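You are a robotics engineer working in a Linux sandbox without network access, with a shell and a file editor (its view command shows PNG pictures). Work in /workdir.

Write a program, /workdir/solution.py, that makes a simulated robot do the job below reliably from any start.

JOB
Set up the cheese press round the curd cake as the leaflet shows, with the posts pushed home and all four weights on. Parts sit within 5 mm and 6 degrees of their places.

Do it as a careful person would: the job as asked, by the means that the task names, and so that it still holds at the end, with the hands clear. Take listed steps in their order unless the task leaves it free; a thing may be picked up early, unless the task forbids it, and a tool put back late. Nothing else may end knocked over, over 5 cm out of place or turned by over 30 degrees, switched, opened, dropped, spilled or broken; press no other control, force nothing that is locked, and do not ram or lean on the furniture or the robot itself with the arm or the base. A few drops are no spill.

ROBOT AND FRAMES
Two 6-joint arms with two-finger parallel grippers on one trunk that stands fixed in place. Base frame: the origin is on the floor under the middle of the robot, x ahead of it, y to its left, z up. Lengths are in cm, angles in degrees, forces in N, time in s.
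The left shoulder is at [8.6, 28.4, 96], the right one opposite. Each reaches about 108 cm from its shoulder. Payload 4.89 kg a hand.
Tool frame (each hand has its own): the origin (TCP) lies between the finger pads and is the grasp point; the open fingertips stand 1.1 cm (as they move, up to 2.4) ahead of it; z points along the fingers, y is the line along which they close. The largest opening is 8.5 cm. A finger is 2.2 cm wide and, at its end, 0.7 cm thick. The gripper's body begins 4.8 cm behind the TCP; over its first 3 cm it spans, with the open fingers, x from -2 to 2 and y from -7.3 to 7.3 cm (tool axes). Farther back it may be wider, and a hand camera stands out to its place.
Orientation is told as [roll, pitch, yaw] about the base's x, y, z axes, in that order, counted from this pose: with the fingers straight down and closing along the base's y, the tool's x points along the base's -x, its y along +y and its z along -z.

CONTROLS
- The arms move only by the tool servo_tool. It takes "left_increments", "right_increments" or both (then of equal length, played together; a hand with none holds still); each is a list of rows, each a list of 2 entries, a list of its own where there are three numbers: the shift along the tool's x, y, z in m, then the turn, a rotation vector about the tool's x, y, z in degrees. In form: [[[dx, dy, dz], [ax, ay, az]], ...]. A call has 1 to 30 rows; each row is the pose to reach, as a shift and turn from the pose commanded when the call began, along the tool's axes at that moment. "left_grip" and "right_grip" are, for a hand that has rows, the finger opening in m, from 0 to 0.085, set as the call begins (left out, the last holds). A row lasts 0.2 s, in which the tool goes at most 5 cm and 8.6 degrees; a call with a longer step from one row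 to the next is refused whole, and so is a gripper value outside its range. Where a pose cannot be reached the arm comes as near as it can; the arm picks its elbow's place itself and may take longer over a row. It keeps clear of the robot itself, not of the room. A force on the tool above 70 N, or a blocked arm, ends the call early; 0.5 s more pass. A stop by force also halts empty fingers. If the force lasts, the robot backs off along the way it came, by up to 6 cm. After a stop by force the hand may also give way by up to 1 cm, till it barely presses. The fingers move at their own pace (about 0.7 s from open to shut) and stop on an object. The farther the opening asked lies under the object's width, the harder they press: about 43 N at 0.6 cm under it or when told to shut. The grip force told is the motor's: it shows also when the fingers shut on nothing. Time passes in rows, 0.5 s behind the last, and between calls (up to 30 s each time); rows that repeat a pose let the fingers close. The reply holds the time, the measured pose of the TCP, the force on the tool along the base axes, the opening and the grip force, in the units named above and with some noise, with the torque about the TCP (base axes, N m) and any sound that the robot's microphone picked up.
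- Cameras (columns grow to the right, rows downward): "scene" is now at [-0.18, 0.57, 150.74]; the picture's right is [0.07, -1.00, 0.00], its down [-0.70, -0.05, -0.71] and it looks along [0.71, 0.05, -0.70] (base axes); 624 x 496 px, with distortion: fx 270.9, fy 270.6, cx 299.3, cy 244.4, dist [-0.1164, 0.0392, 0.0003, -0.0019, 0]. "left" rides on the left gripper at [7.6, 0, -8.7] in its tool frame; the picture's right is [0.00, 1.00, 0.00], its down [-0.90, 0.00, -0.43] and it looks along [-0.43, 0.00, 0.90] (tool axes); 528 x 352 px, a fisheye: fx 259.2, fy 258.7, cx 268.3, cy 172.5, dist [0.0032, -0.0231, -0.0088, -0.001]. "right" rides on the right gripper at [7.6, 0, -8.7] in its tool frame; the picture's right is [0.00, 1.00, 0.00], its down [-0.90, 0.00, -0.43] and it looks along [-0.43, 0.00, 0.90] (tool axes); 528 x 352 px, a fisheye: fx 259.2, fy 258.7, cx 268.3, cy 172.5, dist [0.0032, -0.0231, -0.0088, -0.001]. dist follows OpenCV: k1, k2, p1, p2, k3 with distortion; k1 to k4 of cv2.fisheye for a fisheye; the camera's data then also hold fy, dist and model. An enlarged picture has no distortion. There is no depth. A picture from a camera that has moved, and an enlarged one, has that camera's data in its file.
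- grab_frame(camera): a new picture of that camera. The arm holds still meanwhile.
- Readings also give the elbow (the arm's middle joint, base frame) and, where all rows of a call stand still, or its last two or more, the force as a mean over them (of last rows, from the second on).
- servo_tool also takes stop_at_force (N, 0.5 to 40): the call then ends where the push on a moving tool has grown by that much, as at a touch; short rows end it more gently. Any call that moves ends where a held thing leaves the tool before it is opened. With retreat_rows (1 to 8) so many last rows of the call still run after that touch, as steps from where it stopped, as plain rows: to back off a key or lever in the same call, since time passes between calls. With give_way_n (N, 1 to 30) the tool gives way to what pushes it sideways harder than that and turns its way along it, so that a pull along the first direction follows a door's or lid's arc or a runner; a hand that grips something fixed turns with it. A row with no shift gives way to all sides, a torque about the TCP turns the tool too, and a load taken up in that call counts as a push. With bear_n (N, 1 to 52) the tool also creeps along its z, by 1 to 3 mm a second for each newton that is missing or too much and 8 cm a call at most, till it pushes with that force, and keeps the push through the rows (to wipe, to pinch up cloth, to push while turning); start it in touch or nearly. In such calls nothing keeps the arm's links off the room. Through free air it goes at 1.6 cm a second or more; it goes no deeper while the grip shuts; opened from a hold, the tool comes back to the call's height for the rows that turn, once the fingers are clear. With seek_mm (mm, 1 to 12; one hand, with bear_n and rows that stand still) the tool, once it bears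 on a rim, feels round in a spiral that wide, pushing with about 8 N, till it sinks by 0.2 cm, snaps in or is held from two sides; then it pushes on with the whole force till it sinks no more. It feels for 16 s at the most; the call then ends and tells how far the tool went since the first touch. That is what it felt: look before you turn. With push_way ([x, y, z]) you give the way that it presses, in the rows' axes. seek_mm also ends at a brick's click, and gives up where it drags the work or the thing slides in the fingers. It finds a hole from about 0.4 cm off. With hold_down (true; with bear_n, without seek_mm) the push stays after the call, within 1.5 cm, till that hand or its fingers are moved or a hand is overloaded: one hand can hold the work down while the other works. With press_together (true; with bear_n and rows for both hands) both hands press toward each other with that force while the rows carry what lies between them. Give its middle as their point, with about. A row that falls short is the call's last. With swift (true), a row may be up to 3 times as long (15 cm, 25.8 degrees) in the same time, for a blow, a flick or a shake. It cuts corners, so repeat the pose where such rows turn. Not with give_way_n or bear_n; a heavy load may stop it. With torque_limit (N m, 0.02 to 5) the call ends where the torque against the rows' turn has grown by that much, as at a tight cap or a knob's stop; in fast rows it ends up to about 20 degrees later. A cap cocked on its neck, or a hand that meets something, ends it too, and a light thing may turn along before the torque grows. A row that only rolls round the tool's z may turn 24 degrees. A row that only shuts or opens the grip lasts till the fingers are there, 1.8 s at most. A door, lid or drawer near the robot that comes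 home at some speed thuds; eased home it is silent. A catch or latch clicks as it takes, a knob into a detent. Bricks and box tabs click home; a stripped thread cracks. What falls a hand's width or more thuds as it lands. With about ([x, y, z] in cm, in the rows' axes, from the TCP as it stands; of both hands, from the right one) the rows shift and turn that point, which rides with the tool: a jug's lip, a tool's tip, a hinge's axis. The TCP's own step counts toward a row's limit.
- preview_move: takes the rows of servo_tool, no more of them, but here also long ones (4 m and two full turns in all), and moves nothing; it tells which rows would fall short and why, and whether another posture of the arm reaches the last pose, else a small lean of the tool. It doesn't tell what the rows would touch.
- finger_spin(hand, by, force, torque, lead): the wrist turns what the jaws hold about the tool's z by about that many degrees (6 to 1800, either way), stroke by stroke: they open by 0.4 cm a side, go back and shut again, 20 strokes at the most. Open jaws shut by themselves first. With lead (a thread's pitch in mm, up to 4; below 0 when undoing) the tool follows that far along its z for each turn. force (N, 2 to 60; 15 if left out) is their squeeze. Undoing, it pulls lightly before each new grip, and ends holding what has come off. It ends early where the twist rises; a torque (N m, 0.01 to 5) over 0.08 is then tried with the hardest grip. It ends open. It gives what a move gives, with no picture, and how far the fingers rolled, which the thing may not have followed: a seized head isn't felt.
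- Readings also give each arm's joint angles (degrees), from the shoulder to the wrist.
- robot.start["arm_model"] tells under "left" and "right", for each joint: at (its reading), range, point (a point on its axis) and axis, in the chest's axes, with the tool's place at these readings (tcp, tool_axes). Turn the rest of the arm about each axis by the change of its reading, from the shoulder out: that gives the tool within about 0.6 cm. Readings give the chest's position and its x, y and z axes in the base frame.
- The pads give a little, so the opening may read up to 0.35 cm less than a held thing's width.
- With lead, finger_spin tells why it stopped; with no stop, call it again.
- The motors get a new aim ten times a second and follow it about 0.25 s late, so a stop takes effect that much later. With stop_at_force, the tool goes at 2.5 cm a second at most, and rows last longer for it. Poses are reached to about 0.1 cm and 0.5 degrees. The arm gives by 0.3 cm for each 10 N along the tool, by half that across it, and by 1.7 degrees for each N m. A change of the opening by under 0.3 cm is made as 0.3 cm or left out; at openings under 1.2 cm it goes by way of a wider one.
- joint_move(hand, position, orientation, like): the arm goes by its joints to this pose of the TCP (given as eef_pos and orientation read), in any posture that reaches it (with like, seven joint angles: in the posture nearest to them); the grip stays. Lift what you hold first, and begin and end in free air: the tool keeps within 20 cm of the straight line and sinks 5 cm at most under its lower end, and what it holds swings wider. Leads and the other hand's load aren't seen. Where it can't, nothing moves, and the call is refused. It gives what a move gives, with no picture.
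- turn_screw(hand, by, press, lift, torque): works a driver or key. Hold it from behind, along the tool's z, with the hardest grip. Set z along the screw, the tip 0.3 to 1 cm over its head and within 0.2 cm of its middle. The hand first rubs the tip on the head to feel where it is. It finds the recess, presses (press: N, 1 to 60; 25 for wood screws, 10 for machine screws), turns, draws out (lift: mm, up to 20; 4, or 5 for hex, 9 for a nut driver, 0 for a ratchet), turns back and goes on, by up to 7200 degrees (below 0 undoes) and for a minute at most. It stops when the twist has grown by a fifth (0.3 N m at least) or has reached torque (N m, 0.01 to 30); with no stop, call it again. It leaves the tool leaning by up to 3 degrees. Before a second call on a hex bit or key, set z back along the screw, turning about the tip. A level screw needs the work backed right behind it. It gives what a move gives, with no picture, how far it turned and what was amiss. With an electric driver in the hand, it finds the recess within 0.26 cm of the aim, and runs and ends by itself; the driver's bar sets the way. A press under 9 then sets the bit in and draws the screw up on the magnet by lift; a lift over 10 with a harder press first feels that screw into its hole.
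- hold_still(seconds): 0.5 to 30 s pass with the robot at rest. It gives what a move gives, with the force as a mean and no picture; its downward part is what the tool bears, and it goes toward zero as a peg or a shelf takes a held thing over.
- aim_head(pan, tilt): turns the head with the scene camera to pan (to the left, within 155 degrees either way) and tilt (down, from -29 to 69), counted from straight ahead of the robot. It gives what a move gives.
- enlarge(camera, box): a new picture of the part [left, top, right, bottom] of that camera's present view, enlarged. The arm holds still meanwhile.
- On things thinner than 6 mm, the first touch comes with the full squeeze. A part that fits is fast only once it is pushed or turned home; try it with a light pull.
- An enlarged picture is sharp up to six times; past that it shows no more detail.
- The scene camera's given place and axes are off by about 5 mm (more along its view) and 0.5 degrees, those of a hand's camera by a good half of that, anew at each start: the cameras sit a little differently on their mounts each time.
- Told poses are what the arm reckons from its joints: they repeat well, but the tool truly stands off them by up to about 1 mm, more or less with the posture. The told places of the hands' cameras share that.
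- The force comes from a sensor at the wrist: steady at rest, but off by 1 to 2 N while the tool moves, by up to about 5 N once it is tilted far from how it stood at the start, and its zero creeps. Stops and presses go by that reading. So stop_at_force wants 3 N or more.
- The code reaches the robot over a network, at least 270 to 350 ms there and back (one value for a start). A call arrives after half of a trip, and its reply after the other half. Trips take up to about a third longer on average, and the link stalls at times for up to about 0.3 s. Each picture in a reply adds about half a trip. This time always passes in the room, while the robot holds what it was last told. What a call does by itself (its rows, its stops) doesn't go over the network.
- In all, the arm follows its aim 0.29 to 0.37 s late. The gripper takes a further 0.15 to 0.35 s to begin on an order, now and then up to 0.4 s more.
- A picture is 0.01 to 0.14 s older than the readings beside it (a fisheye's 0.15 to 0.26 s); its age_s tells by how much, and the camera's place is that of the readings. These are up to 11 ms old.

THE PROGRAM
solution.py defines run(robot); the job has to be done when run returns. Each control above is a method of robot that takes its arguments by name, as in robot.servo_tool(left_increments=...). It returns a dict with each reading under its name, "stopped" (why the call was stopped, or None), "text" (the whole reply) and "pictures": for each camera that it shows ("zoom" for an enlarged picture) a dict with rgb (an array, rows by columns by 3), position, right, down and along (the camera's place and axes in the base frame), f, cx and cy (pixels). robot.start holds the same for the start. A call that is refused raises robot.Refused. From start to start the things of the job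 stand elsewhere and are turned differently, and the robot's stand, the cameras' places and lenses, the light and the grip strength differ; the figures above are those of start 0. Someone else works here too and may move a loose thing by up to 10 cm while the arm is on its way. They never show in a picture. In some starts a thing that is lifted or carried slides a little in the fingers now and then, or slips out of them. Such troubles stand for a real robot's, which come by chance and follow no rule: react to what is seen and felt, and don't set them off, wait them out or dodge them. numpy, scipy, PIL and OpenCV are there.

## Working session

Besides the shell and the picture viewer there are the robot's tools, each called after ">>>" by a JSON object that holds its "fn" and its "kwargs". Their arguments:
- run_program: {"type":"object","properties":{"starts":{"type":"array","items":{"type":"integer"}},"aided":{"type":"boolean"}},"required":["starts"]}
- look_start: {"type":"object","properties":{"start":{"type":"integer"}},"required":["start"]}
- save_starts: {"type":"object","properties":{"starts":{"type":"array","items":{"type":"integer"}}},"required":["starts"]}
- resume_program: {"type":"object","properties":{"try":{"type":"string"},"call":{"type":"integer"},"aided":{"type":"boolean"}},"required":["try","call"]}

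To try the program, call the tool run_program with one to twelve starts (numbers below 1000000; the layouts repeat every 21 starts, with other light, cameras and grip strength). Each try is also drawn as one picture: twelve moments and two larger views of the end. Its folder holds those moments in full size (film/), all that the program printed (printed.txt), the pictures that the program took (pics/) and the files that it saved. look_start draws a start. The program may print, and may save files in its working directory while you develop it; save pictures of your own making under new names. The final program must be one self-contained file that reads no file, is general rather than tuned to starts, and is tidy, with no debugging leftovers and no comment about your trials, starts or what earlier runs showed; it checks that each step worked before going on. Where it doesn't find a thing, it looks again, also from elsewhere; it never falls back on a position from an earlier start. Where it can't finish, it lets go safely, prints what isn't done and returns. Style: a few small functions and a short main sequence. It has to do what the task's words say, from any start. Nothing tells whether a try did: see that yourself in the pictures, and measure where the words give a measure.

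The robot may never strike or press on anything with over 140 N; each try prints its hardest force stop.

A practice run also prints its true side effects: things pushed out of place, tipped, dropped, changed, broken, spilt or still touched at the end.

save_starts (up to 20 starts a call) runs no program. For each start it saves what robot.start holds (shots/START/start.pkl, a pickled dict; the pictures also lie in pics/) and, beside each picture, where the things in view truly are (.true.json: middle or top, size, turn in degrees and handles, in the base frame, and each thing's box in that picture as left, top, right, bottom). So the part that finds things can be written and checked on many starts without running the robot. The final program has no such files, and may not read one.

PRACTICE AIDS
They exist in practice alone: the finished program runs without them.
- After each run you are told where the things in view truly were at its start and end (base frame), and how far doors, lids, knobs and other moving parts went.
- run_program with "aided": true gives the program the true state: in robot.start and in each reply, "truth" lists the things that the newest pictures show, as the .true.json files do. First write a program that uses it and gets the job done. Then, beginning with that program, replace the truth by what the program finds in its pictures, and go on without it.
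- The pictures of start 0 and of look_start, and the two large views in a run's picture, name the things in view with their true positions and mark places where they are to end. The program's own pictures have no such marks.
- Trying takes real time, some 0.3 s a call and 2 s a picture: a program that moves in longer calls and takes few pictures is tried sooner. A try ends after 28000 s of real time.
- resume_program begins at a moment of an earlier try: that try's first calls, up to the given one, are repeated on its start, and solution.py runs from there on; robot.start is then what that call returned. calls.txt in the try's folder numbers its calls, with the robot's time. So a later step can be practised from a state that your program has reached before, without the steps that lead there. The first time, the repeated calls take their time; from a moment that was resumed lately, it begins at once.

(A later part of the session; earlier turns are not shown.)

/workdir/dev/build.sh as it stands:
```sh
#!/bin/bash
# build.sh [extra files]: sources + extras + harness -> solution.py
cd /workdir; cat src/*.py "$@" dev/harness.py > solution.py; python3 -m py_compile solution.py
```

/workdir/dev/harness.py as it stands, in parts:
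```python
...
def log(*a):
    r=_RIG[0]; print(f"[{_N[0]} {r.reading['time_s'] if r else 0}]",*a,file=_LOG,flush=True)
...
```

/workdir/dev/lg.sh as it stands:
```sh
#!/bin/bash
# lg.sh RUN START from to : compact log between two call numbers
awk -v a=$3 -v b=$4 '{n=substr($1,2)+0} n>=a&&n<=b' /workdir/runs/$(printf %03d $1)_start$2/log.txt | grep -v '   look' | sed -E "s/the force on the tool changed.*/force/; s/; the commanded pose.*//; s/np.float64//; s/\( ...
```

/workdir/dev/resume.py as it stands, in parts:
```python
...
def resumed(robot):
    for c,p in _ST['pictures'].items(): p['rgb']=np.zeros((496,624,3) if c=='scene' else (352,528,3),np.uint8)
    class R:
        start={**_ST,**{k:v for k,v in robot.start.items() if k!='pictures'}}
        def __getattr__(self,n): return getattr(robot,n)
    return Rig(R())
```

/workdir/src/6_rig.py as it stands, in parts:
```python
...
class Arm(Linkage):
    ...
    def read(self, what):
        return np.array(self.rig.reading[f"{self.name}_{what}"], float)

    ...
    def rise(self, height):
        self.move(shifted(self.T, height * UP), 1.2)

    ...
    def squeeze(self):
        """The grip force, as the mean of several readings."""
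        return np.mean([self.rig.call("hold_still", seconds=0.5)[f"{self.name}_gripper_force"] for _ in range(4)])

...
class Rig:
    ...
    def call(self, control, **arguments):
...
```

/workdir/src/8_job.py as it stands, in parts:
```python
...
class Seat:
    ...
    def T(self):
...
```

```bash
cd /workdir; for s in 4 17 1 8 9 11; do echo == $s; grep -E "TROUBLE|squeeze|END|least|heights" runs/028_start$s/log.txt | sed 's/np.float64//g' | cut -c1-150; done; grep -n "STEP curd" runs/028_start11/log.txt
```

```text
== 4
[97 272.7] squeeze 5.03 2.3
[130 332.2] TROUBLE the mould is not where it was seen
[141 349.2] sought {'least': 0.75} [('mould', [66.3, 29.2, 77.7], 0, 0.9)] MISSING [] 13
[615 1373.2] END cpu 162.852693671
== 17
[96 262.2] squeeze 5.05 1.52
[101 269.6] squeeze 4.91 2.33
[569 1242.0] TROUBLE the right arm did not get to its goal: stopped in row 10 (right hand): the held thing left the tool; the commanded pose is now th
[580 1259.8] sought {'least': 0.75} [('small weight', [90.6, -24.0, 75.0], 0, 0.96)] MISSING [] 6
[615 1332.2] END cpu 144.391100692
== 1
[95 266.8] squeeze 5.01 1.95
[571 1252.8] TROUBLE the right arm did not get to its goal: stopped in row 12 (right hand): the held thing left the tool; the commanded pose is now th
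[583 1278.5] sought {'least': 0.75} [('small weight', [85.9, -11.7, 74.9], 0, 0.96)] MISSING [] 3
[619 1358.6] END cpu 199.147028251
== 8
[103 278.4] squeeze 5.0 2.22
[179 434.6] TROUBLE the follower is not where it was seen
[190 453.9] sought {'least': 0.75} [('follower', [98.3, -1.1, 75.7], 0, 0.95)] MISSING [] 6
[623 1364.7] END cpu 164.820036163
== 9
[95 250.0] squeeze 4.92 2.25
[198 439.8] TROUBLE the block is not where it was seen
[209 458.2] sought {'least': 0.75} [('block', [64.1, -2.5, 76.5], 0, 0.96)] MISSING [] 5
[616 1325.7] END cpu 134.017227012
== 11
[102 265.8] squeeze 4.96 2.45
[103 269.1] TROUBLE the left arm did not get to its goal: stopped in row 9 (left hand): the held thing left the tool; the commanded pose is now the me
[114 287.6] sought {'least': 0.75} [('curd', [94.1, 11.8, 76.5], 2, 0.89)] MISSING [] 13
[144 363.7] squeeze 4.91 2.25
[178 438.3] TROUBLE the mould is not where it was seen
[190 465.5] sought {'least': 0.75} [('mould', [66.5, 21.1, 77.6], 0, 0.93)] MISSING [] 14
[648 1457.1] END cpu 168.986546142
89:[79 217.7] STEP curd [94.46 11.78 74.08] left 39 
126:[114 287.6] STEP curd [94.23 11.76 74.02] left 39 
```

```bash
cd /workdir && dev/lg.sh 28 11 84 106 220; echo; dev/lg.sh 28 11 120 160 170
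```

```text
[84 234.0] . l 2 [93.99, 11.6, 85.05] [0.1, 39.3, -161.7] F [-0.1, 0.2, -0.7] gap 7.32 0.1 
[85 238.6] . l 18 [94.0, 11.52, 78.08] [0.1, 39.3, -161.7] F [0.9, -0.5, 0.4] gap 7.32 0.0 {'saf': 6} 
[86 238.6] close_look curd [-0.01 -0.01 -0.01] curd ev70 err[0.08 0.03 0.07]
[87 241.2] . l 3 [94.0, 11.52, 78.07] [0.1, 39.3, -161.7] F [0.91, -0.48, 0.4] gap 5.73 0.1 {g: 0.0575} 
[88 242.8] . l 3 [94.0, 11.52, 78.07] [0.1, 39.3, -161.7] F [0.93, -0.51, 0.39] gap 5.73 0.1 {g: (0.0553)} 
[89 244.3] . l 3 [93.99, 11.52, 78.07] [0.1, 39.3, -161.7] F [0.91, -0.54, 0.37] gap 5.73 0.2 {g: (0.0551)} 
[90 245.9] . l 3 [93.99, 11.52, 78.08] [0.0, 39.3, -161.7] F [0.82, -0.33, 0.48] gap 5.47 0.6 {g: (0.0549)} 
[91 248.5] . l 3 [94.0, 11.52, 78.05] [0.0, 39.2, -161.7] F [0.74, -0.42, 0.57] gap 5.32 0.4 {g: (0.0527)} ['stopped in row 3 : the held thing left the tool
[92 250.4] . l 3 [93.99, 11.52, 78.0] [0.0, 39.1, -161.7] F [0.68, -0.6, 0.38] gap 5.24 3.3 {g: (0.0512)} ['stopped in row 3 : the held thing left the tool
[93 252.0] . l 3 [93.98, 11.52, 78.01] [0.0, 39.1, -161.7] F [0.5, -0.5, 0.16] gap 5.17 1.4 {g: (0.0510)} 
[94 253.9] . l 3 [93.97, 11.52, 78.02] [0.0, 39.1, -161.7] F [0.58, -0.55, 0.36] gap 5.04 1.6 {g: (0.0496)} 
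[95 255.5] . l 3 [93.98, 11.52, 78.02] [0.0, 39.1, -161.7] F [0.56, -0.6, 0.52] gap 5.08 2.0 {g: (0.0495)} 
[96 257.1] . l 3 [93.98, 11.52, 78.02] [0.0, 39.1, -161.7] F [0.6, -0.61, 0.57] gap 5.08 2.0 {g: (0.0493)} 
[97 258.7] . l 3 [93.98, 11.52, 78.02] [0.0, 39.1, -161.7] F [0.67, -0.61, 0.56] gap 5.08 2.1 {g: (0.0491)} 
[98 260.4] . l 3 [93.97, 11.51, 78.04] [0.0, 39.1, -161.6] F [0.69, -0.59, 0.4] gap 4.96 1.9 {g: (0.0489)} 
[102 265.8] squeeze 4.96 2.45
[103 269.1] . l 9 [94.0, 11.53, 85.04] [0.0, 39.1, -161.6] F [0.6, 0.5, -0.1] gap 4.91 0.1 ['stopped in row 9 : the held thing left the tool
[103 269.1] TROUBLE the left arm did not get to its goal: stopped in row 9 : the held thing left the tool
[104 273.1] . l 15 [94.01, 11.56, 92.08] [0.0, 39.1, -161.6] F [0.6, -0.6, -0.7] gap 4.91 0.1 {'saf': 15} 
[105 278.1] . l 20 [44.03, 48.02, 111.86] [0.3, 0.1, -122.6] F [-0.5, -0.5, -0.1] gap 4.91 0.0 
[106 280.2] . l 3 [44.04, 48.01, 111.87] [0.2, 0.1, -122.6] F [-0.51, -0.33, 0.0] gap 8.53 0.1 {g: 0.085} 

[120 323.4] . l 2 [93.69, 11.98, 85.07] [-1.1, 40.6, 149.3] F [-0.6, -2.4, -0.3] gap 7.32 0.2 
[121 324.8] . l 2 [93.79, 11.86, 84.97] [-1.1, 40.6, 149.3] F [-0.1, -2.6, 0.0] gap 7.32 0.0 
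[122 326.2] . l 2 [93.69, 11.98, 85.0] [-1.1, 40.6, 149.3] F [-0.1, -2.9, -0.4] gap 7.32 0.1 
[123 330.7] . l 18 [93.68, 11.99, 78.02] [-1.1, 40.6, 149.3] F [-0.3, -2.6, 0.1] gap 7.32 0.1 {'saf': 6} 
[124 330.7] close_look curd [-0. 0.04 -0.02] curd ev77 err[ 0.1 -0.01 -0.01]
[125 332.7] . l 2 [93.76, 11.89, 77.92] [-1.1, 40.6, 149.3] F [-0.7, -2.8, -0.2] gap 7.32 0.1 
[126 334.1] . l 2 [93.76, 11.92, 78.05] [-1.1, 40.6, 149.3] F [-0.7, -2.8, -0.3] gap 7.32 0.0 
[127 335.4] . l 2 [93.69, 11.91, 77.95] [-1.1, 40.6, 149.3] F [-0.2, -2.3, -0.2] gap 7.32 0.1 
[128 337.4] . l 3 [93.69, 11.91, 77.95] [-1.1, 40.6, 149.3] F [-0.04, -2.41, -0.11] gap 5.73 0.0 {g: 0.0575} 
[129 339.0] . l 3 [93.69, 11.91, 77.95] [-1.1, 40.6, 149.3] F [-0.06, -2.39, -0.09] gap 5.73 0.1 {g: (0.0553)} 
[130 340.5] . l 3 [93.69, 11.91, 77.95] [-1.1, 40.6, 149.3] F [-0.08, -2.41, -0.07] gap 5.73 0.1 {g: (0.0551)} 
[131 342.1] . l 3 [93.69, 11.91, 77.96] [-1.0, 40.6, 149.3] F [-0.07, -2.35, 0.17] gap 5.45 0.7 {g: (0.0549)} 
[132 344.0] . l 3 [93.68, 11.91, 77.97] [-1.0, 40.6, 149.4] F [-0.2, -2.45, 0.32] gap 5.32 0.5 {g: (0.0525)} ['stopped in row 3 : the held thing left the tool
[133 345.5] . l 3 [93.68, 11.91, 77.97] [-1.0, 40.6, 149.4] F [-0.35, -2.62, -0.02] gap 5.28 0.4 {g: (0.0523)} 
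[134 347.5] . l 3 [93.67, 11.92, 77.98] [-0.9, 40.6, 149.4] F [-0.25, -2.41, 0.25] gap 5.12 1.4 {g: (0.0508)} ['stopped in row 3 : the held thing left the tool
[135 349.9] . l 3 [93.67, 11.93, 77.99] [-0.9, 40.6, 149.4] F [-0.18, -2.17, 0.33] gap 5.0 1.4 {g: (0.0492)} 
[136 351.5] . l 3 [93.67, 11.93, 77.99] [-0.9, 40.6, 149.4] F [0.04, -2.18, 0.12] gap 5.0 2.1 {g: (0.049)} 
[137 353.1] . l 3 [93.67, 11.93, 77.99] [-0.9, 40.6, 149.4] F [0.0, -2.21, 0.06] gap 5.0 2.0 {g: (0.0487)} 
[138 354.6] . l 3 [93.67, 11.93, 77.99] [-0.9, 40.6, 149.4] F [0.01, -2.26, 0.03] gap 5.0 2.0 {g: (0.0486)} 
[139 356.7] . l 3 [93.65, 11.94, 77.98] [-0.8, 40.6, 149.5] F [-0.01, -2.14, 0.14] gap 5.84 0.0 {g: (0.0484)} ['stopped in row 3 : the held thing left the tool
[140 358.3] . l 3 [93.63, 11.96, 78.03] [-0.8, 40.6, 149.5] F [-0.36, -1.93, 0.44] gap 4.91 1.7 {g: (0.0482)} 
[144 363.7] squeeze 4.91 2.25
[145 366.5] . l 9 [93.64, 11.95, 84.98] [-0.8, 40.5, 149.5] F [0.0, -2.6, -1.6] gap 4.91 1.6 
[145 366.5] PUT Seat [81.07 -4.93 77.88]
[146 369.7] . l 11 [80.68, -4.61, 88.85] [0.1, 39.3, 131.9] F [-0.9, -2.9, -1.6] gap 4.91 2.1 
[149 369.7] press curd [ 0.01 -0.04 -0.07] lean [ 0.05 -0. ] 0.92 [(0.98, 53), (1.0, 74), (1.0, 51)] curd ev92 err[-0.04 -0.02 -0. ] off [ 0.06 -0.12]
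[150 374.2] . l 5 [80.71, -4.52, 83.99] [0.1, 39.3, 132.0] F [-0.9, -2.9, -1.3] gap 4.91 1.5 
[153 374.2] press curd [ 0.03 -0.03 -0.01] lean [ 0.05 -0.02] 0.88 [(0.85, 53), (1.0, 75), (1.0, 55)] curd ev90 err[ 0.01 -0.03 -0.01] off [ 0.11 -0.02]
[154 380.9] . l 16 [80.66, -4.53, 81.91] [0.1, 39.4, 131.9] F [-0.2, -3.5, 2.4] gap 4.91 2.3 {'saf': 4} 
[155 382.9] . l 3 [80.67, -4.51, 81.74] [0.1, 39.4, 132.0] F [-0.53, -3.23, 0.16] gap 6.64 0.0 {g: 0.066} 
[156 385.6] . l 9 [80.7, -4.5, 88.76] [0.1, 39.4, 132.0] F [-1.1, -3.2, -0.7] gap 6.64 0.0 
[159 385.6] press curd [0. 0.02 0.01] lean [-0.01 0. ] 0.92 [(0.92, 64), (0.99, 94), (1.0, 85)] curd ev93 err[-0.03 -0.02 -0.02] off [ 0.07 -0.02]
[159 385.6] SEATED curd [0. 0.02 0. ] 0.0
[160 393.4] . l 21 [43.89, 47.99, 112.04] [-0.1, 0.0, -174.7] F [0.2, 0.0, -0.6] gap 6.64 0.0 
```

```bash
cd /workdir && cat dev/resume.py; echo ------; cat dev/e5.py; ls runs | tail -22; for r in 024_start19 025_start0 026_start0; do echo == $r; wc -l runs/$r/log.txt; grep -v '   \. \|   look' runs/$r/log.txt | head -12 | cut -c1-260; done
```

```text
_ST={'arm_model': {'left': {'at': [-9.26, 5.56, 0.0, 104.37, 109.84, 90.08, -9.23], 'range': [[-170.0, 170.0], [-95.0, 112.0], [0.0, 0.0], [2.0, 164.0], [-66.0, 273.0], [-170.0, 170.0], [-175.0, 175.0]], 'point': [[6.0, 42.0, 0.0], [8.22, 28.38, 0.0], [8.22, 28.38, 0.0], [10.18, 41.97, 42.3], [46.55, 47.9, 28.94], [48.6, 35.36, 28.94], [58.45, 36.98, 18.92]], 'axis': [[0.0, 0.0, -1.0], [-0.1608, 0.987, 0.0], [0.0, 0.0, 0.0], [-0.1608, 0.987, 0.0], [0.1608, -0.987, 0.0], [0.987, 0.1608, -0.0017], [0.0019, -0.0011, 1.0]], 'slides': [False, False, False, False, False, False, False], 'tcp': [58.42, 37.0, 4.72], 'tool_axes': [[-1.0, -0.0004, 0.0019], [-0.0004, 1.0, 0.0011], [-0.0019, 0.0011, -1.0]]},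 'right': {'at': [8.21, 20.56, 0.0, 83.74, 104.27, 89.97, 8.3], 'range': [[-170.0, 170.0], [-95.0, 112.0], [0.0, 0.0], [2.0, 164.0], [-66.0, 273.0], [-170.0, 170.0], [-175.0, 175.0]], 'point': [[6.0, -42.0, 0.0], [4.03, -28.34, 0.0], [4.03, -28.34, 0.0], [20.68, -39.17, 39.79], [58.27, -33.75, 30.11], [56.46, -21.18, 30.11], [66.35, -19.75, 20.1]], 'axis': [[0.0, 0.0, 1.0], [-0.1428, 0.9897, 0.0], [0.0, 0.0, 0.0], [-0.1428, 0.9897, 0.0], [0.1428, -0.9897, 0.0], [-0.9897, -0.1428, 0.0005], [-0.0006, 0.0004, -1.0]], 'slides': [False, False, False, False, False, False, False], 'tcp': [66.34, -19.74, 5.9], 'tool_axes': [[-1.0, 0.0015, 0.0006], [0.0015, 1.0, 0.0004], [-0.0006, 0.0004, -1.0]]}}, 'pictures': {'scene': {'position': [0.62, -0.23, 152.58], 'right': [-0.0252, -0.9997, 0.0], 'down': [-0.5375, 0.0136, -0.8431], 'along': [0.8429, -0.0213, -0.5377], 'f': 305.8, 'cx': 299.3, 'cy': 244.4, 'fy': 305.5, 'dist': [-0.1164, 0.0392, 0.0003, -0.0019, 0.0], 'model': 'radial', 'age_s': 0.025}, 'right': {'position': [58.8, -19.65, 110.53], 'right': [0.001, 1.0, -0.0003], 'down': [0.9027, -0.0009, 0.4303], 'along': [0.4303, -0.0008, -0.9027], 'f': 259.2, 'cx': 268.3, 'cy': 172.5, 'fy': 258.7, 'dist': [0.0032, -0.0231, -0.0088, -0.001], 'model': 'fisheye', 'age_s': 0.18}, 'left': {'position': [50.73, 37.09, 109.43], 'right': [-0.0009, 1.0, 0.0004], 'down': [0.9033, 0.0006, 0.4289], 'along': [0.4289, 0.0007, -0.9033], 'f': 259.2, 'cx': 268.3, 'cy': 172.5, 'fy': 258.7, 'dist': [0.0032, -0.0231, -0.0088, -0.001], 'model': 'fisheye', 'age_s': 0.222}}}
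def resumed(robot):
    for c,p in _ST['pictures'].items(): p['rgb']=np.zeros((496,624,3) if c=='scene' else (352,528,3),np.uint8)
    class R:
        start={**_ST,**{k:v for k,v in robot.start.items() if k!='pictures'}}
        def __getattr__(self,n): return getattr(robot,n)
    return Rig(R())
------
def run(robot):
    rig=resumed(robot); arm=rig.arms[0]; rng=np.random.default_rng(1)
    def truth(): return [t for c in ('right',) for t in rig.call('grab_frame',camera=c)['truth']]
    def posts(): return sorted((t['centre'] for t in truth() if 'press post' in t['name']),key=lambda c:c[1])
    P=[Part('post',pose([*xy,74.8])) for xy in [(79,42.1),(74.1,45.6),(82.5,47),(77.6,50.5)]]
    O=[Part(k,pose([x,y,74],turn('z',a))) for k,x,y,a in [('base',85.9,7.6,-1),('curd',96.9,38,0),('mould',104.2,57.2,0),('block',72.1,18.4,0),('rack',78.3,46.3,-125),('board',91,-18.4,0)]]
    room=Room(74,104,P+O); hb=hand_balls(arm.gap); n=len(hb)
    G={'w1stem':range(25,29),'w1cap':[30],'w2stem':range(32,35),'w2cap':[36],'w3':range(38,41),'gbase':range(41+n-13,41+n-4),'back':range(41+n-4,41+n-2),'cam':range(41+n-2,41+n)}
    def gaps(T):
        c,r=arm.balls(T,hb); return np.min([p.distance(c)-r for p in P],0),c
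    for name,idx in G.items():
      for rep in range(2):
        for attempt in range(30):
            N=4000; T=np.array([pose(p,attitude(a,t)@turn('z',s)) for p,a,t,s in zip(rng.uniform([55,15,78],[103,70,105],(N,3)),rng.uniform(0,360,N),rng.uniform(10,100,N),rng.uniform(-180,180,N))])
            sp,roll=arm.solve(T)[:2]; T=T[(sp>2)&(np.abs(roll-arm.roll())<120)]; g,c=gaps(T); k=g.argmin(1)
            found=None
            for i in np.where(np.isin(k,list(idx))&(np.abs(g.min(1)+.5)<.7))[0]:
                if c[i,k[i],2]>96.5: continue
                far=np.linalg.norm(c[i]-c[i,k[i]],axis=1)>5.5
                p=min(P,key=lambda p:p.distance(c[i,k[i]])); d=unit((c[i,k[i]]-p.at)*[1,1,0]); A=shifted(T[i],5*d)
                if g[i][far].min()<1.5 or Room(74,104,O).clearance(arm,np.array([T[i],A]),hb).min()<1.5 or room.clearance(arm,A[None],hb)[0]<2.5: continue
                way=room.route(arm,arm.T,A,np.c_[hb[:,:3],hb[:,3]+.7])
                if way: found=A,d,way; break
            if found: break
        else: print(name,'none'); continue
        A,d,way=found; arm.travel(way); p0=posts()
        for s in np.arange(.5,7,.4):
            arm.move(shifted(A,-s*d),1); p=posts()
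            if len(p)==len(p0) and np.abs(np.subtract(p,p0)).max()>.15: break
        g,c=gaps(arm.T[None]); k=g[0].argmin(); print(name,len(p0),round(s,1),'gap',round(g[0,k],2),'ball',k,'z',round(c[0,k,2],1),np.subtract(p,p0).round(1).ravel()[np.abs(np.subtract(p,p0)).argmax()] if len(p)==len(p0) else '', np.argsort(g[0])[:4])
        arm.move(A,2); p=posts()
        for q in P:
            near=[x for x in p if np.linalg.norm(q.at[:2]-x[:2])<2.5]
            if near: q.T[:2,3]=near[0][:2]
016_start17
016_start19
016_start4
016_start7
017_start10
018_start10
019_start10
020_start0
021_start0
022_start0
023_start0
024_start19
025_start0
026_start0
027_start0
027_start10
028_start1
028_start11
028_start17
028_start4
028_start8
028_start9
== 024_start19
166 runs/024_start19/log.txt
[237 778.4] END cpu 0.41531819999999997
== 025_start0
79 runs/025_start0/log.txt
[146 442.1] END cpu 0.9401814680000001
== 026_start0
230 runs/026_start0/log.txt
[446 785.3] END cpu 26.766513833
```

```bash
cd /workdir && for d in runs/027_* runs/028_*; do echo -n "$d: "; awk '/STEP curd/{f=1} /PUT/{f=0} f' $d/log.txt | grep _grip | sed -E 's/.*gap ([0-9.]+) ([0-9.-]+) \{.*_grip.: (np.float64\()?0\.0([0-9]{3})[0-9]*.*\}(.*)/\4>\1(\2)\5/; s/ \[.stopped.*/!/' | tr '\n' ' ' | sed 's/  */ /g'; echo; done
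```

```text
runs/027_start0: [85 240.0] . l 3 [44.01, 48.03, 112.03] [-0.1, -0.3, -79.1] F [0.06, 0.36, -0.78] gap 7.32 0.2 {'left_grip': 0.073} 575>5.72(0.0) 552>5.44(0.3) 524>5.2(1.4) [96 261.7] . l 3 [96.67, 37.41, 77.82] [-1.4, 55.9, -109.2] F [-0.25, 0.39, 0.36] gap 4.96 2.5 {'left_grip': np.float64(0.05)} 
runs/027_start10: [89 253.7] . l 3 [44.01, 48.02, 112.07] [0.1, -0.1, 179.5] F [0.16, -0.2, 0.23] gap 7.31 0.0 {'left_grip': 0.073} 575>5.71(0.1) 550>5.44(0.2) 524>5.2(1.2) [103 279.4] . l 3 [83.05, 20.7, 78.84] [-0.2, 39.2, 144.0] F [1.94, -1.26, -0.57] gap 5.0 2.3 {'left_grip': np.float64(0.05)} 
runs/028_start1: [81 241.0] . l 3 [43.99, 48.05, 112.0] [0.2, 0.0, -124.9] F [-0.03, -0.34, 0.1] gap 7.32 0.0 {'left_grip': 0.073} 575>5.72(0.0) 552>5.43(0.4) 522>5.2(1.4) [91 261.7] . l 3 [99.1, 13.64, 78.01] [0.1, 39.1, -161.8] F [0.52, 0.14, -1.08] gap 5.01 2.1 {'left_grip': np.float64(0.05)} 
runs/028_start11: [81 227.0] . l 3 [44.01, 47.98, 112.05] [0.3, -0.1, -123.1] F [-0.32, -0.18, -0.13] gap 7.32 0.0 {'left_grip': 0.073} 575>5.73(0.1) 553>5.73(0.1) 551>5.73(0.2) 549>5.47(0.6) 527>5.32(0.4)! 512>5.24(3.3)! 510>5.17(1.4) 496>5.04(1.6) 495>5.08(2.0) 493>5.08(2.0) 491>5.08(2.1) 489>4.96(1.9) [106 280.2] . l 3 [44.04, 48.01, 111.87] [0.2, 0.1, -122.6] F [-0.51, -0.33, 0.0] gap 8.53 0.1 {'left_grip': 0.085} [109 287.6] . r 3 [44.08, -48.0, 111.98] [0.1, -44.8, 49.2] F [1.18, -1.62, -4.82] gap 8.53 0.1 {'right_grip': 0.085} [117 316.5] . l 3 [43.99, 47.99, 112.01] [0.2, 0.1, -168.9] F [-0.37, -0.26, 0.5] gap 7.32 0.0 {'left_grip': 0.073} 575>5.73(0.0) 553>5.73(0.1) 551>5.73(0.1) 549>5.45(0.7) 525>5.32(0.5)! 523>5.28(0.4) 508>5.12(1.4)! 492>5.0(1.4) [136 351.5] . l 3 [93.67, 11.93, 77.99] [-0.9, 40.6, 149.4] F [0.04, -2.18, 0.12] gap 5.0 2.1 {'left_grip': np.float64(0.049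)} 487>5.0(2.0) 486>5.0(2.0) 484>5.84(0.0)! 482>4.91(1.7) 
runs/028_start17: [83 238.0] . l 3 [43.96, 47.94, 111.92] [-0.1, 0.0, -117.2] F [0.46, 0.25, 0.15] gap 7.32 0.0 {'left_grip': 0.073} 575>5.72(0.0) 552>5.43(0.4) 522>5.21(0.7) 501>5.05(0.9) 484>4.91(1.9) 
runs/028_start4: [81 242.9] . l 3 [44.0, 47.98, 112.03] [-0.1, -0.1, -92.2] F [-0.22, -0.16, 0.01] gap 7.33 0.1 {'left_grip': 0.073} 575>5.73(0.1) 553>5.73(0.0) 551>5.73(0.1) 549>5.42(0.6) 521>5.26(0.2)! 506>5.03(2.3) 
runs/028_start8: [84 243.4] . l 3 [44.04, 47.99, 112.01] [0.0, 0.2, -99.1] F [0.05, -0.48, 0.08] gap 7.31 0.1 {'left_grip': 0.073} 575>5.72(0.2) 552>5.47(0.1) 527>5.36(1.0)! 525>5.36(0.8) 522>6.16(1.6)! 521>5.18(1.4) 498>5.69(1.7)! 496>5.0(1.4) 
runs/028_start9: [81 223.9] . l 3 [44.03, 48.02, 112.03] [0.1, -0.2, -120.9] F [-0.07, -0.01, -0.12] gap 7.32 0.1 {'left_grip': 0.073} 575>5.72(0.1) 552>5.44(0.2) 524>5.16(1.4) 496>4.92(2.3) 
```

```bash
cd /workdir && ls -la dev | awk '{print $5,$6,$7,$8,$9}'; cat dev/e4.py; for r in 017_start10 018_start10 019_start10 020_start0 021_start0 022_start0 023_start0 024_start19; do echo == $r; head -c 700 runs/$r/printed.txt; done
```

```text
    
4096 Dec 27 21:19 .
4096 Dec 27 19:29 ..
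768 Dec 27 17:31 armchk.py
175 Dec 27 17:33 build.sh
26907164 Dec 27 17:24 cal.pkl
901 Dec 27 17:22 chk.py
1740 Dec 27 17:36 col.py
868 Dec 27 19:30 crop.py
509 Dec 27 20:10 curdtab.py
1699 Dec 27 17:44 dettest.py
2009 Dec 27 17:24 dims.py
2004 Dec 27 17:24 dims2.py
1134 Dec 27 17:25 dims3.py
825 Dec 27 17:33 e1.py
919 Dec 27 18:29 e2.py
1046 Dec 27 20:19 e3.py
904 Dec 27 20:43 e4.py
2614 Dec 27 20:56 e5.py
651 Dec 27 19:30 first.py
4816 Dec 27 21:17 harness.py
426 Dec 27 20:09 lg.sh
1611 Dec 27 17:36 lib.py
540 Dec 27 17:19 mont.py
1923 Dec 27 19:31 mtest.py
2570 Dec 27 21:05 mtest2.py
680 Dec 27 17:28 ortho.py
1433 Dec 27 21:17 plantest.py
2565 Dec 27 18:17 resume.py
441 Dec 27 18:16 show.py
481 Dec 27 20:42 t1.py
1284 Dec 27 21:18 t2.py
985 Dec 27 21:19 t3.py
445 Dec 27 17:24 viz.py
1314 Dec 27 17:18 x0.py
1025 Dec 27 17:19 x1.py
872 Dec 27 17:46 x2.py
2227 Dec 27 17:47 x3.py
1340 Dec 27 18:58 x4.py
778 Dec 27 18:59 x5.py
793 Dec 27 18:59 x6.py
1103 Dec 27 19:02 x7.py
def run(robot):
    rig=resumed(robot); arm=min(rig.arms,key=lambda a:a.T[2,3]); T0=arm.T; h=arm.name
    def ask(g,n=3):
        r=rig.call('servo_tool',**{h+'_increments':[[[0,0,0],[0,0,0]]]*n,h+'_grip':g/100})
        return f"{r[h+'_finger_gap']}{'!' if r['stopped'] else ''}"
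    def peek(n):
        rs=[rig.call('hold_still',seconds=.5) for _ in range(n)]
        return f"{rs[-1][h+'_finger_gap']}:{np.mean([r[h+'_gripper_force'] for r in rs]):.1f}"
    for k in range(12):
        row=[]
        for mode in 'BAC':
            ask(6.4); out=[]
            if mode=='A': out.append(ask(4.95,10))
            else:
                ask(5.85); 
                for _ in range(5):
                    if arm.gap<5.1: break
                    out.append(ask(arm.gap-(.21 if mode=='B' else .32),10))
            row.append(mode+' '+' '.join(out)+' '+peek(2))
        print(' | '.join(row))
    ask(7)
== 017_start10
[[5.6, 5.6, 5.0]]
 return ' '.join(rd(rig.call('grab_frame',camera='left')) for _ in range(n))
                        ~~~~~~~~^^^^^^^^^^^^^^^^^^^^^^^^^^^^^^^^^^^^^^^^^^^^^^^^^^^^^^^^^^^^
  File "solution.py", line 1239, in <genexpr>
    def peek(n): return ' '.join(rd(rig.call('grab_frame',camera='left')) for _ in range(n))
                                 ~~^^^^^^^^^^^^^^^^^^^^^^^^^^^^^^^^^^^^^^
  File "solution.py", line 1235, in rd
    def rd(r): return f"{r['left_finger_gap']}:{r['left_gripper_force']}"+('!' if r['stopped'] else '')
                         ~^^^^^^^^^^^^^^^^^^^
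KeyError: 'left_finger_gap'

== 018_start10
[[5.6, 5.6, 5.0]]
5.13:2.2(1.8) 5.13:1.5 5.13:1.5 5.13:1.3 5.13:0.9 [[5.6, 5.6, 5.0]]
5.27:1.3(1.4) 5.24:1.0 5.24:1.3 5.24:1.3 5.24:0.9 [[5.6, 5.6, 5.0]]
5.2:1.2(1.6) 5.2:1.0 5.2:0.6 5.2:1.3 5.2:0.9 [[5.6, 5.6, 5.0]]
5.24:1.6(1.5) 5.24:0.6 5.24:1.6 5.24:0.6 5.24:1.0 [[5.6, 5.6, 5.0]]
5.92:0.1!(2.4) 4.96:1.8 4.96:2.0 4.96:2.0 4.96:1.8 [[5.6, 5.6, 5.0]]
4.96:3.0(1.5) 4.96:2.4 4.96:2.3 4.96:2.0 4.96:2.8 [[5.6, 5.6, 5.0]]
5.0:0.5!(2.5) 5.0:1.7 5.0:1.1 5.0:1.0 5.0:1.2 [[5.6, 5.6, 5.0]]
4.93:1.5(1.5) 4.93:1.0 4.93:1.2 4.93:1.4 4.93:1.3 [[5.6, 5.6, 5.0]]
[[5.6, 5.6, 5.0]]
== 019_start10
4.93:2.7(1.8)4.93>4.93:2.8 5.0:0.5(1.8)4.96>4.96:1.0 4.93:1.4(1.7)4.93>4.93:1.4 4.83:2.0(1.7)4.83>4.83:1.7 4.79:1.4(1.8)4.79>4.79:1.8 4.73:2.1(1.8)4.73>4.73:2.4 4.93:2.6(1.7)4.9>4.9:1.5 4.93:1.5(1.7)4.96>4.93:1.8 4.76:1.8(1.7)4.76>4.76:1.8 4.9:0.7(1.8)4.9>4.9:1.1 4.83:1.5(1.7)4.83>4.83:1.5 4.9:1.4(1.7)4.9>4.9:1.4 4.79:1.9(1.8)4.79>4.79:1.8 4.9:1.5(1.7)4.83>4.83:1.6 4.93:0.9(1.7)4.9>4.9:1.1 4.79:1.6(1.8)4.79>4.79:1.4 4.79:1.5(1.7)4.79>4.79:1.6 4.59:0.1(1.7)4.9>4.9:1.1 4.22:9.7(1.8)4.93>4.93:0.5 4.79:1.3(1.8)4.79>4.79:1.5 4.62:0.2(1.7)4.9>4.9:1.3 4.79:1.8(1.7)4.79>4.79:1.5 4.79:1.4(1.8)4.79>4.79:1.3 4.79:1.5(1.7)4.79>4.79:1.3
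== 020_start0
5.35 5.36:0.9 [76.5] [76.5] [76.5] 5.36:0.8
5.3 5.16:1.0 [76.5] [77.4] [76.5] 5.16:1.4
5.25 5.2:1.0 [76.5] [77.5] [76.5] 5.2:1.1
5.2 5.2:0.7 [76.5] [77.2] [76.5] 5.2:0.8
5.15 5.16:1.3 [76.5] lost [77.3] 5.16:1.2
5.1 5.12:0.9 [76.5] lost [76.8] 5.12:0.6
5.0 5.08:1.1 [76.5] [77.2] [76.9] 5.08:1.2
4.56:4.3 4.56:4.2 4.68:3.5 4.72:1.1 4.64:2.1 4.64:1.8 4.64:1.7 4.76:1.2 4.68:1.5 4.72:1.4 4.76:1.2 4.8:1.0 4.72:1.3 4.68:1.6 4.72:1.6 4.76:1.5
== 021_start0
0.05 7.04>7.04>7.04 7.04>7.04>7.04 7.04>7.04>7.04 7.04>7.04>7.04 7.04>7.04>7.04
0.1 7.04>7.04>7.04 7.04>7.04>7.04 7.04>7.04>7.04 7.04>7.04>7.04 7.04>7.04>7.04
0.14 7.04>7.04>7.04 7.04>7.04>7.04 7.04>7.04>7.04 7.04>7.04>7.04 7.04>7.04>7.04
0.16 7.04>7.04>7.04 7.04>7.04>7.04 7.04>7.04>7.04 7.04>7.04>7.04 7.04>7.04>7.04
0.2 7.04>6.72>6.72 7.04>6.72>6.72 7.04>6.72>6.72 7.04>6.72>6.72 7.04>6.72>6.72
0.25 7.04>6.72>6.72 7.04>6.72>6.72 7.04>6.72>6.72 7.04>6.72>6.72 7.04>6.72>6.72
0.29 7.0>6.72>6.72 7.0>6.72>6.72 7.0>6.72>6.72 7.0>6.72>6.72 7.0>6.72>6.72
7.0 7.0 7.0 7.0 7.0 7.0 7.0 7.0 7.0 7.0 7.0 7.0 7.0
6.9 6.92 6.92 6.92 6.92 6.92 6.92 6.92 6.92 6.92 6.92 6.92 6.92
6.5 6.52 6.52 6.52 6.52 6.52 6.== 022_start0
5.84 5.56 5.28 4.96 4.96:2.5
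5.84 5.56 5.2 4.96 4.96:2.3
5.84 5.56 5.2 4.96 4.96:2.6
5.84 5.56 5.2 4.96 4.96:2.3
5.84 5.56 5.2 4.96 4.96:2.5
5.84 5.56 5.2 4.96 4.96:2.2
5.84 5.56 5.2 4.96 4.96:2.1
5.84 5.56 5.36! 5.04! 5.04:0.9
5.84 5.52 5.24 4.88 4.88:1.9
5.8 5.8 5.32 4.84 4.84:1.6
5.84 5.56 5.28 4.92 4.92:1.6
5.8 5.52 5.24 4.96 4.96:1.3
5.84 5.56 5.28 4.92 4.92:1.7
5.8 5.52 5.24 4.96 4.96:1.0
5.84 5.56 5.28 4.92 4.92:1.5
5.8 5.52 5.52 5.04 5.04:1.1
5.84 5.52 5.24 4.96 4.96:1.2
5.88 5.56 5.28 4.92 4.92:1.6
5.8 5.52 5.24 4.96 4.96:1.2
5.84 5.56 5.28 4.92 4.92:1.2
== 023_start0
{'left_eef_pos': [96.77, 37.51, 77.96], 'left_joint angles': [3.8, 75.5, 0.0, 30.7, 112.6, 128.1, -100.1], 'left_elbow': [46.98, 38.6, 106.69]}
== 024_start19
B 5.85 5.85 5.85 5.85 5.85 5.85:0.1 | A 5.03 5.03:2.2 | C 5.55 5.29! 5.22! 5.48! 5.29 5.29:0.9
B 5.55 5.33 5.07 5.07:1.8 | A 4.85 4.85:3.1 | C 5.55 5.96! 5.62 5.37! 5.14! 5.11:1.4
B 5.92 5.92 5.92 5.92 5.92 5.92:0.1 | A 5.03! 5.03:1.4 | C 5.51 5.29! 5.07! 5.07:1.1
B 5.55 5.33 5.07 5.07:1.1 | A 4.85 4.85:2.7 | C 5.55 5.14 4.92! 4.92:1.2
B 5.85 5.85 5.85 5.85 5.85 5.85:0.0 | A 5.0 5.0:1.5 | C 5.59 5.33 5.07! 5.07:0.6
B 5.88 5.88 5.88 5.88 5.88 5.88:0.1 | A 5.03! 5.0:0.5 | C 5.59 5.33 4.92 4.92:1.9
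B 5.92 5.92 5.92 5.92 5.92 5.92:0.2 | A 5.0! 5.0:1.1 | C 5.59 5.33 5.03! 5.03:0.8
B 5.55 5.29 5.03 5.03:1.0 | A 4.92 4.92:1.4 | C 5.59 5.33 5.03! 5.03:0.8
B 5.85 5.85 5.85 5.85 5.85 5.85:0.1 | A 5.0!
```

```bash
cd /workdir && cat > dev/grips.py <<'E'
import re,sys,glob
for d in sys.argv[1:]:
    L=open(d+'/log.txt').read().split('\n'); on=False; out=[]; t0=0
    for l in L:
        m=re.match(r'\[\d+ ([\d.]+)\]',l)
        if not m: continue
        t=float(m[1])
        if 'STEP curd' in l: on=True
        if 'PUT' in l: on=False
        g=re.search(r"gap ([\d.]+) ([\d.-]+) \{'\w+_grip': (?:np.float64\()?([\d.]+)",l)
        if on and g and float(g[3])<0.06: out.append(f"{float(g[3])*100:.2f}>{g[1]}({g[2]}){'!' if 'left the' in l else ''}{t-t0:.1f}s")
        if on and 'squeeze' in l: out.append('SQ'+l.split()[-1])
        if on and 'TROUBLE' in l: out.append('TROUBLE')
        t0=t
    print(d.split('/')[-1],' '.join(out))
E
python3 dev/grips.py runs/027_* runs/028_*
```

```text
027_start0 5.75>5.72(0.0)2.0s 5.52>5.44(0.3)1.5s 5.24>5.2(1.4)1.8s 5.00>4.96(2.5)1.7s SQ2.5
027_start10 5.75>5.71(0.1)2.1s 5.51>5.44(0.2)1.5s 5.24>5.2(1.2)1.8s 5.00>5.0(2.3)2.0s SQ2.25
028_start1 5.75>5.72(0.0)2.2s 5.52>5.43(0.4)1.5s 5.23>5.2(1.4)2.0s 5.00>5.01(2.1)1.7s SQ1.95
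028_start11 5.75>5.73(0.1)2.6s 5.53>5.73(0.1)1.6s 5.51>5.73(0.2)1.5s 5.49>5.47(0.6)1.6s 5.27>5.32(0.4)!2.6s 5.12>5.24(3.3)!1.9s 5.10>5.17(1.4)1.6s 4.97>5.04(1.6)1.9s 4.95>5.08(2.0)1.6s 4.93>5.08(2.0)1.6s 4.91>5.08(2.1)1.6s 4.89>4.96(1.9)1.7s SQ2.45 TROUBLE 5.75>5.73(0.0)2.0s 5.53>5.73(0.1)1.6s 5.51>5.73(0.1)1.5s 5.49>5.45(0.7)1.6s 5.25>5.32(0.5)!1.9s 5.23>5.28(0.4)1.5s 5.08>5.12(1.4)!2.0s 4.92>5.0(1.4)2.4s 4.90>5.0(2.1)1.6s 4.88>5.0(2.0)1.6s 4.86>5.0(2.0)1.5s 4.84>5.84(0.0)!2.1s 4.82>4.91(1.7)1.6s SQ2.25
028_start17 5.75>5.72(0.0)2.7s 5.52>5.43(0.4)1.6s 5.23>5.21(0.7)1.7s 5.01>5.05(0.9)2.0s SQ1.52 4.85>4.91(1.9)1.9s SQ2.33
028_start4 5.75>5.73(0.1)2.7s 5.53>5.73(0.0)1.6s 5.51>5.73(0.1)1.6s 5.49>5.42(0.6)1.6s 5.22>5.26(0.2)!1.8s 5.06>5.03(2.3)2.1s SQ2.3
028_start8 5.75>5.72(0.2)2.6s 5.52>5.47(0.1)1.6s 5.27>5.36(1.0)!2.0s 5.25>5.36(0.8)1.6s 5.23>6.16(1.6)!2.3s 5.21>5.18(1.4)1.7s 4.98>5.69(1.7)!1.9s 4.96>5.0(1.4)1.6s SQ2.22
028_start9 5.75>5.72(0.1)1.9s 5.52>5.44(0.2)1.6s 5.24>5.16(1.4)1.9s 4.96>4.92(2.3)1.9s SQ2.25
```

```bash
cd /workdir && for s in 11 8 4; do grep -n "close_look curd" runs/028_start$s/log.txt | head -2 | cut -c1-60; grep -E "left_grip.: 0.0575" runs/028_start$s/log.txt | head -1 | cut -c1-30; done; sed -n 85,89p runs/028_start11/calls.txt | cut -c1-150
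cat > dev/e6.py <<'E'
def run(robot):
    rig=resumed(robot); arm=min(rig.arms,key=lambda a:a.T[2,3]); h=arm.name
    def ask(g,n=3):
        r=rig.call('servo_tool',**{h+'_increments':[[[0,0,0],[0,0,0]]]*n,h+'_grip':g/100})
        return f"{r[h+'_finger_gap']}{'!' if r['stopped'] else ''}"
    for start in (7.5,7.39,7.28):
        ask(8.3); out=[ask(start)]; a=start; g=arm.gap
        while a>6.05:
            a-=.02; ask(a)
            if abs(arm.gap-g)>.1: g=arm.gap; out.append(f'{a:.2f}>{g}')
        print('close',start,*out)
    for start in (6.1,):
        ask(5.8); out=[ask(start)]; a=start; g=arm.gap
        while a<7.4:
            a+=.02; ask(a)
            if abs(arm.gap-g)>.1: g=arm.gap; out.append(f'{a:.2f}>{g}')
        print('open',start,*out)
    for d in np.arange(.12,.34,.02):
        ask(7.5); g=ask(6.5); print(round(d,2),g,ask(6.5-d),end=' | ')
E
dev/build.sh dev/resume.py dev/e6.py
```

```text
94:[83 232.0] close_look curd [ 0.03 -0.04 -0.  ] curd ev81 
98:[86 238.6] close_look curd [-0.01 -0.01 -0.01] curd ev70 
[87 241.2]    . l 3 [94.0, 11.
98:[87 249.9] close_look curd [-0.07 -0.    0.01] curd ev85 
103:[91 257.8] close_look curd [0.01 0.06 0.01] curd ev82 er
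[92 260.4]    . l 3 [92.7, 35.
94:[83 247.7] close_look curd [0.06 0.03 0.  ] curd ev81 err
99:[87 255.9] close_look curd [-0.03  0.06  0.  ] curd ev71 
[88 258.6]    . l 3 [93.45, 17
85 238.6 s servo_tool
86 238.9 s enlarge
87 241.2 s servo_tool
88 242.8 s servo_tool
89 244.3 s servo_tool
```

>>> {"fn": "resume_program", "kwargs": {"try": "028_start11", "call": 86}}

```text
start 11: the program ran to its end; ended at 744 s after 313 calls; force stops 0; side effects: none; picture: runs/029_start11/film.png
truly, at the start (base frame, cm): press base middle [81.0, -5.0, 76.0], turned -90.0 degrees; whey pan middle [66.0, 2.7, 75.0], turned -12.0 degrees; curd cake middle [94.4, 11.7, 76.5], turned -52.0 degrees; cheese mould middle [68.6, 28.7, 77.7], turned -59.0 degrees; follower middle [96.4, -9.7, 75.8], turned 139.0 degrees; pusher block middle [70.0, -41.8, 76.5], turned -65.0 degrees; top board middle [94.4, -29.1, 80.1], turned 90.0 degrees; large weight middle [73.4, -25.5, 75.4], turned 115.0 degrees; large weight middle [80.3, -39.7, 75.4], turned 162.0 degrees; small weight middle [96.8, -46.0, 75.0], turned 144.0 degrees; small weight middle [82.5, -29.2, 75.0], turned -3.0 degrees; press post middle [82.4, 38.3, 84.4], turned -71.0 degrees; press post middle [88.0, 40.3, 84.4], turned -71.0 degrees; press post middle [84.3, 32.6, 84.4], turned -71.0 degrees; press post middle [90.0, 34.6, 84.4], turned -71.0 degrees
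truly, at the end (base frame, cm): press base middle [81.0, -5.0, 76.0], turned -90.0 degrees; whey pan middle [81.1, -5.0, 78.2], turned -25.0 degrees; curd cake middle [94.4, 11.7, 76.5], turned -52.0 degrees; cheese mould middle [68.6, 28.7, 77.7], turned -59.0 degrees; follower middle [96.4, -9.7, 75.8], turned 139.0 degrees; pusher block middle [70.0, -41.8, 76.5], turned -65.0 degrees; top board middle [94.4, -29.1, 80.1], turned 90.0 degrees; large weight middle [73.4, -25.5, 75.4], turned 115.0 degrees; large weight middle [80.3, -39.7, 75.4], turned 162.0 degrees; small weight middle [96.8, -46.0, 75.0], turned 144.0 degrees; small weight middle [82.5, -29.2, 75.0], turned -3.0 degrees; press post middle [82.4, 38.3, 84.4], turned -71.0 degrees; press post middle [88.0, 40.3, 84.4], turned -71.0 degrees; press post middle [84.3, 32.6, 84.4], turned -71.0 degrees; press post middle [90.0, 34.6, 84.4], turned -71.0 degrees; curd saucer middle [86.0, 17.0, 74.3], turned -90.0 degrees
close 7.5 7.52 7.32>7.24 6.98>6.92 6.70>6.64 6.42>6.31 6.08>6.01
close 7.39 7.41 7.21>7.13 6.87>6.8 6.59>6.52 6.31>6.2
close 7.28 7.32 7.10>7.0 6.76>6.72 6.48>6.4 6.20>6.08
open 6.1 6.08 6.28>6.4 6.56>6.72 6.90>7.0 7.18>7.32
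0.12 6.52 6.52 | 0.14 6.52 6.52 | 0.16 6.52 6.52 | 0.18 6.52 6.52 | 0.2 6.52 6.2 | 0.22 6.52 6.2 | 0.24 6.52 6.2 | 0.26 6.48 6.2 | 0.28 6.48 6.2 | 0.3 6.48 6.2 | 0.32 6.48 6.2 | 0.34 6.48 6.2 |
```

```bash
cd /workdir && cat > dev/e6.py <<'E'
def run(robot):
    rig=resumed(robot); arm=min(rig.arms,key=lambda a:a.T[2,3]); h=arm.name; arm.rise(9)
    def ask(g,n=3):
        r=rig.call('servo_tool',**{h+'_increments':[[[0,0,0],[0,0,0]]]*n,h+'_grip':g/100})
        return r[h+'_finger_gap']
    def thr(pre,c,sign=-1):
        lo,hi=.06,.34
        for _ in range(6):
            d=(lo+hi)/2
            for p in pre: g=ask(p)
            g2=ask(c+sign*d)
            if abs(g2-g)>.1: hi=d; res=g2
            else: lo=d
        return f'{pre} gap {g} thr {hi:.3f} > {res}'
    for pre,c in [([8.3,7.5],7.5),([8,7],7),([7.5,6.5],6.5),([7,6],6),([7.3,5.75],5.75),([6.3,5.75],5.75),([5,5.75],5.75),([6.5,5.45],5.45),([6.2,5.15],5.15),([5.5,4.5],4.5),([4,3],3),
                  ([7.3,5.75,5.49],5.45),([7.3,5.75,5.49,5.19],5.15),([7.3,5.75,5.65],5.75)]:
        print(thr(pre,c))
    for pre,c in [([7.3,5.75],5.75),([5,5.75],5.75),([6,7],7)]: print('open',thr(pre,c,1))
E
dev/build.sh dev/resume.py dev/e6.py
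```

```text
(no output)
```

>>> {"fn": "resume_program", "kwargs": {"try": "028_start11", "call": 86}}

```text
start 11: the program ran to its end; ended at 849 s after 331 calls; force stops 0; side effects: none; picture: runs/030_start11/film.png
truly, at the start (base frame, cm): press base middle [81.0, -5.0, 76.0], turned -90.0 degrees; whey pan middle [66.0, 2.7, 75.0], turned -12.0 degrees; curd cake middle [94.4, 11.7, 76.5], turned -52.0 degrees; cheese mould middle [68.6, 28.7, 77.7], turned -59.0 degrees; follower middle [96.4, -9.7, 75.8], turned 139.0 degrees; pusher block middle [70.0, -41.8, 76.5], turned -65.0 degrees; top board middle [94.4, -29.1, 80.1], turned 90.0 degrees; large weight middle [73.4, -25.5, 75.4], turned 115.0 degrees; large weight middle [80.3, -39.7, 75.4], turned 162.0 degrees; small weight middle [96.8, -46.0, 75.0], turned 144.0 degrees; small weight middle [82.5, -29.2, 75.0], turned -3.0 degrees; press post middle [82.4, 38.3, 84.4], turned -71.0 degrees; press post middle [88.0, 40.3, 84.4], turned -71.0 degrees; press post middle [84.3, 32.6, 84.4], turned -71.0 degrees; press post middle [90.0, 34.6, 84.4], turned -71.0 degrees
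truly, at the end (base frame, cm): press base middle [81.0, -5.0, 76.0], turned -90.0 degrees; whey pan middle [81.1, -5.0, 78.2], turned -25.0 degrees; curd cake middle [94.4, 11.7, 76.5], turned -52.0 degrees; cheese mould middle [68.6, 28.7, 77.7], turned -59.0 degrees; follower middle [96.4, -9.7, 75.8], turned 139.0 degrees; pusher block middle [70.0, -41.8, 76.5], turned -65.0 degrees; top board middle [94.4, -29.1, 80.1], turned 90.0 degrees; large weight middle [73.4, -25.5, 75.4], turned 115.0 degrees; large weight middle [80.3, -39.7, 75.4], turned 162.0 degrees; small weight middle [96.8, -46.0, 75.0], turned 144.0 degrees; small weight middle [82.5, -29.2, 75.0], turned -3.0 degrees; press post middle [82.4, 38.3, 84.4], turned -71.0 degrees; press post middle [84.3, 32.6, 84.4], turned -71.0 degrees; press post middle [90.0, 34.6, 84.4], turned -71.0 degrees; curd saucer middle [86.0, 17.0, 74.3], turned -90.0 degrees; leaflet middle [115.0, -4.5, 87.3], turned -90.0 degrees
[8.3, 7.5] gap 7.52 thr 0.178 > 7.24
[8, 7] gap 7.0 thr 0.182 > 6.72
[7.5, 6.5] gap 6.52 thr 0.191 > 6.2
[7, 6] gap 6.01 thr 0.191 > 5.73
[7.3, 5.75] gap 5.8 thr 0.148 > 5.47
[6.3, 5.75] gap 5.8 thr 0.156 > 5.47
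[5, 5.75] gap 5.8 thr 0.165 > 5.47
[6.5, 5.45] gap 5.47 thr 0.169 > 5.17
[6.2, 5.15] gap 5.17 thr 0.174 > 4.89
[5.5, 4.5] gap 4.44 thr 0.235 > 4.16
[4, 3] gap 3.04 thr 0.143 > 2.76
[7.3, 5.75, 5.49] gap 5.47 thr 0.178 > 5.17
[7.3, 5.75, 5.49, 5.19] gap 5.12 thr 0.200 > 4.84
[7.3, 5.75, 5.65] gap 5.73 thr 0.226 > 5.45
open [7.3, 5.75] gap 5.73 thr 0.139 > 6.03
open [5, 5.75] gap 5.73 thr 0.148 > 6.03
open [6, 7] gap 7.04 thr 0.196 > 7.36
```

```bash
cd /workdir
cat > dev/e7.py <<'E'
def run(robot):
    rig=resumed(robot); arm=min(rig.arms,key=lambda a:a.T[2,3]); h=arm.name; T0=arm.T
    def ask(g,n=3):
        r=rig.call('servo_tool',**{h+'_increments':[[[0,0,0],[0,0,0]]]*n,h+'_grip':g/100})
        return f"{r[h+'_finger_gap']}{'!' if r['stopped'] else ''}"
    res={}
    for k in range(7):
        for d in (.225,.245,.265):
            ask(6.6); ask(5.7+.04*k); out=[]
            for _ in range(6):
                if arm.gap<5.0: break
                b=arm.gap; s=ask(b-d); out.append(f"{b-arm.gap:.2f}"[1:]+'!'*('!' in s))
            res.setdefault(d,[]).append(''.join(out)+f'={arm.gap}:{arm.squeeze():.1f}')
    for d,v in res.items(): print(d,*v)
    ask(7)
E
dev/build.sh dev/resume.py dev/e7.py; grep -n "close_look curd" runs/016_start19/log.txt runs/027_start0/log.txt | cut -c1-70; tail -3 runs/024_start19/calls.txt; head -3 runs/024_start19/log.txt | cut -c1-100; wc -l runs/024_start19/calls.txt
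```

```text
runs/016_start19/log.txt:116:[78 245.0] close_look curd [ 0.01 -0.05 -
runs/016_start19/log.txt:119:[80 250.3] close_look curd [-0.02 -0.03 -
runs/016_start19/log.txt:153:[109 321.0] close_look curd [-0.02 -0.04 
runs/016_start19/log.txt:158:[113 329.2] close_look curd [-0.07 -0.06 
runs/027_start0/log.txt:99:[88 246.3] close_look curd [0.08 0.18 0.01]
runs/027_start0/log.txt:103:[91 252.8] close_look curd [-0.08  0.1   0
315 774.8 s hold_still
316 776.1 s hold_still
317 778.4 s servo_tool
[1 252.7]    . l 3 [102.01, 33.83, 78.17] [-2.2, 39.4, 124.4] F [-0.76, -1.29, 1.14] gap 6.44 0.1 {'
[2 254.8]    . l 3 [102.01, 33.83, 78.17] [-2.2, 39.4, 124.4] F [-0.74, -1.38, 1.17] gap 5.85 0.1 {'
[3 257.8]    . l 10 [102.0, 33.83, 78.17] [-2.2, 39.4, 124.4] F [-0.7, -1.38, 1.18] gap 5.85 0.1 {'l
317 runs/024_start19/calls.txt
```

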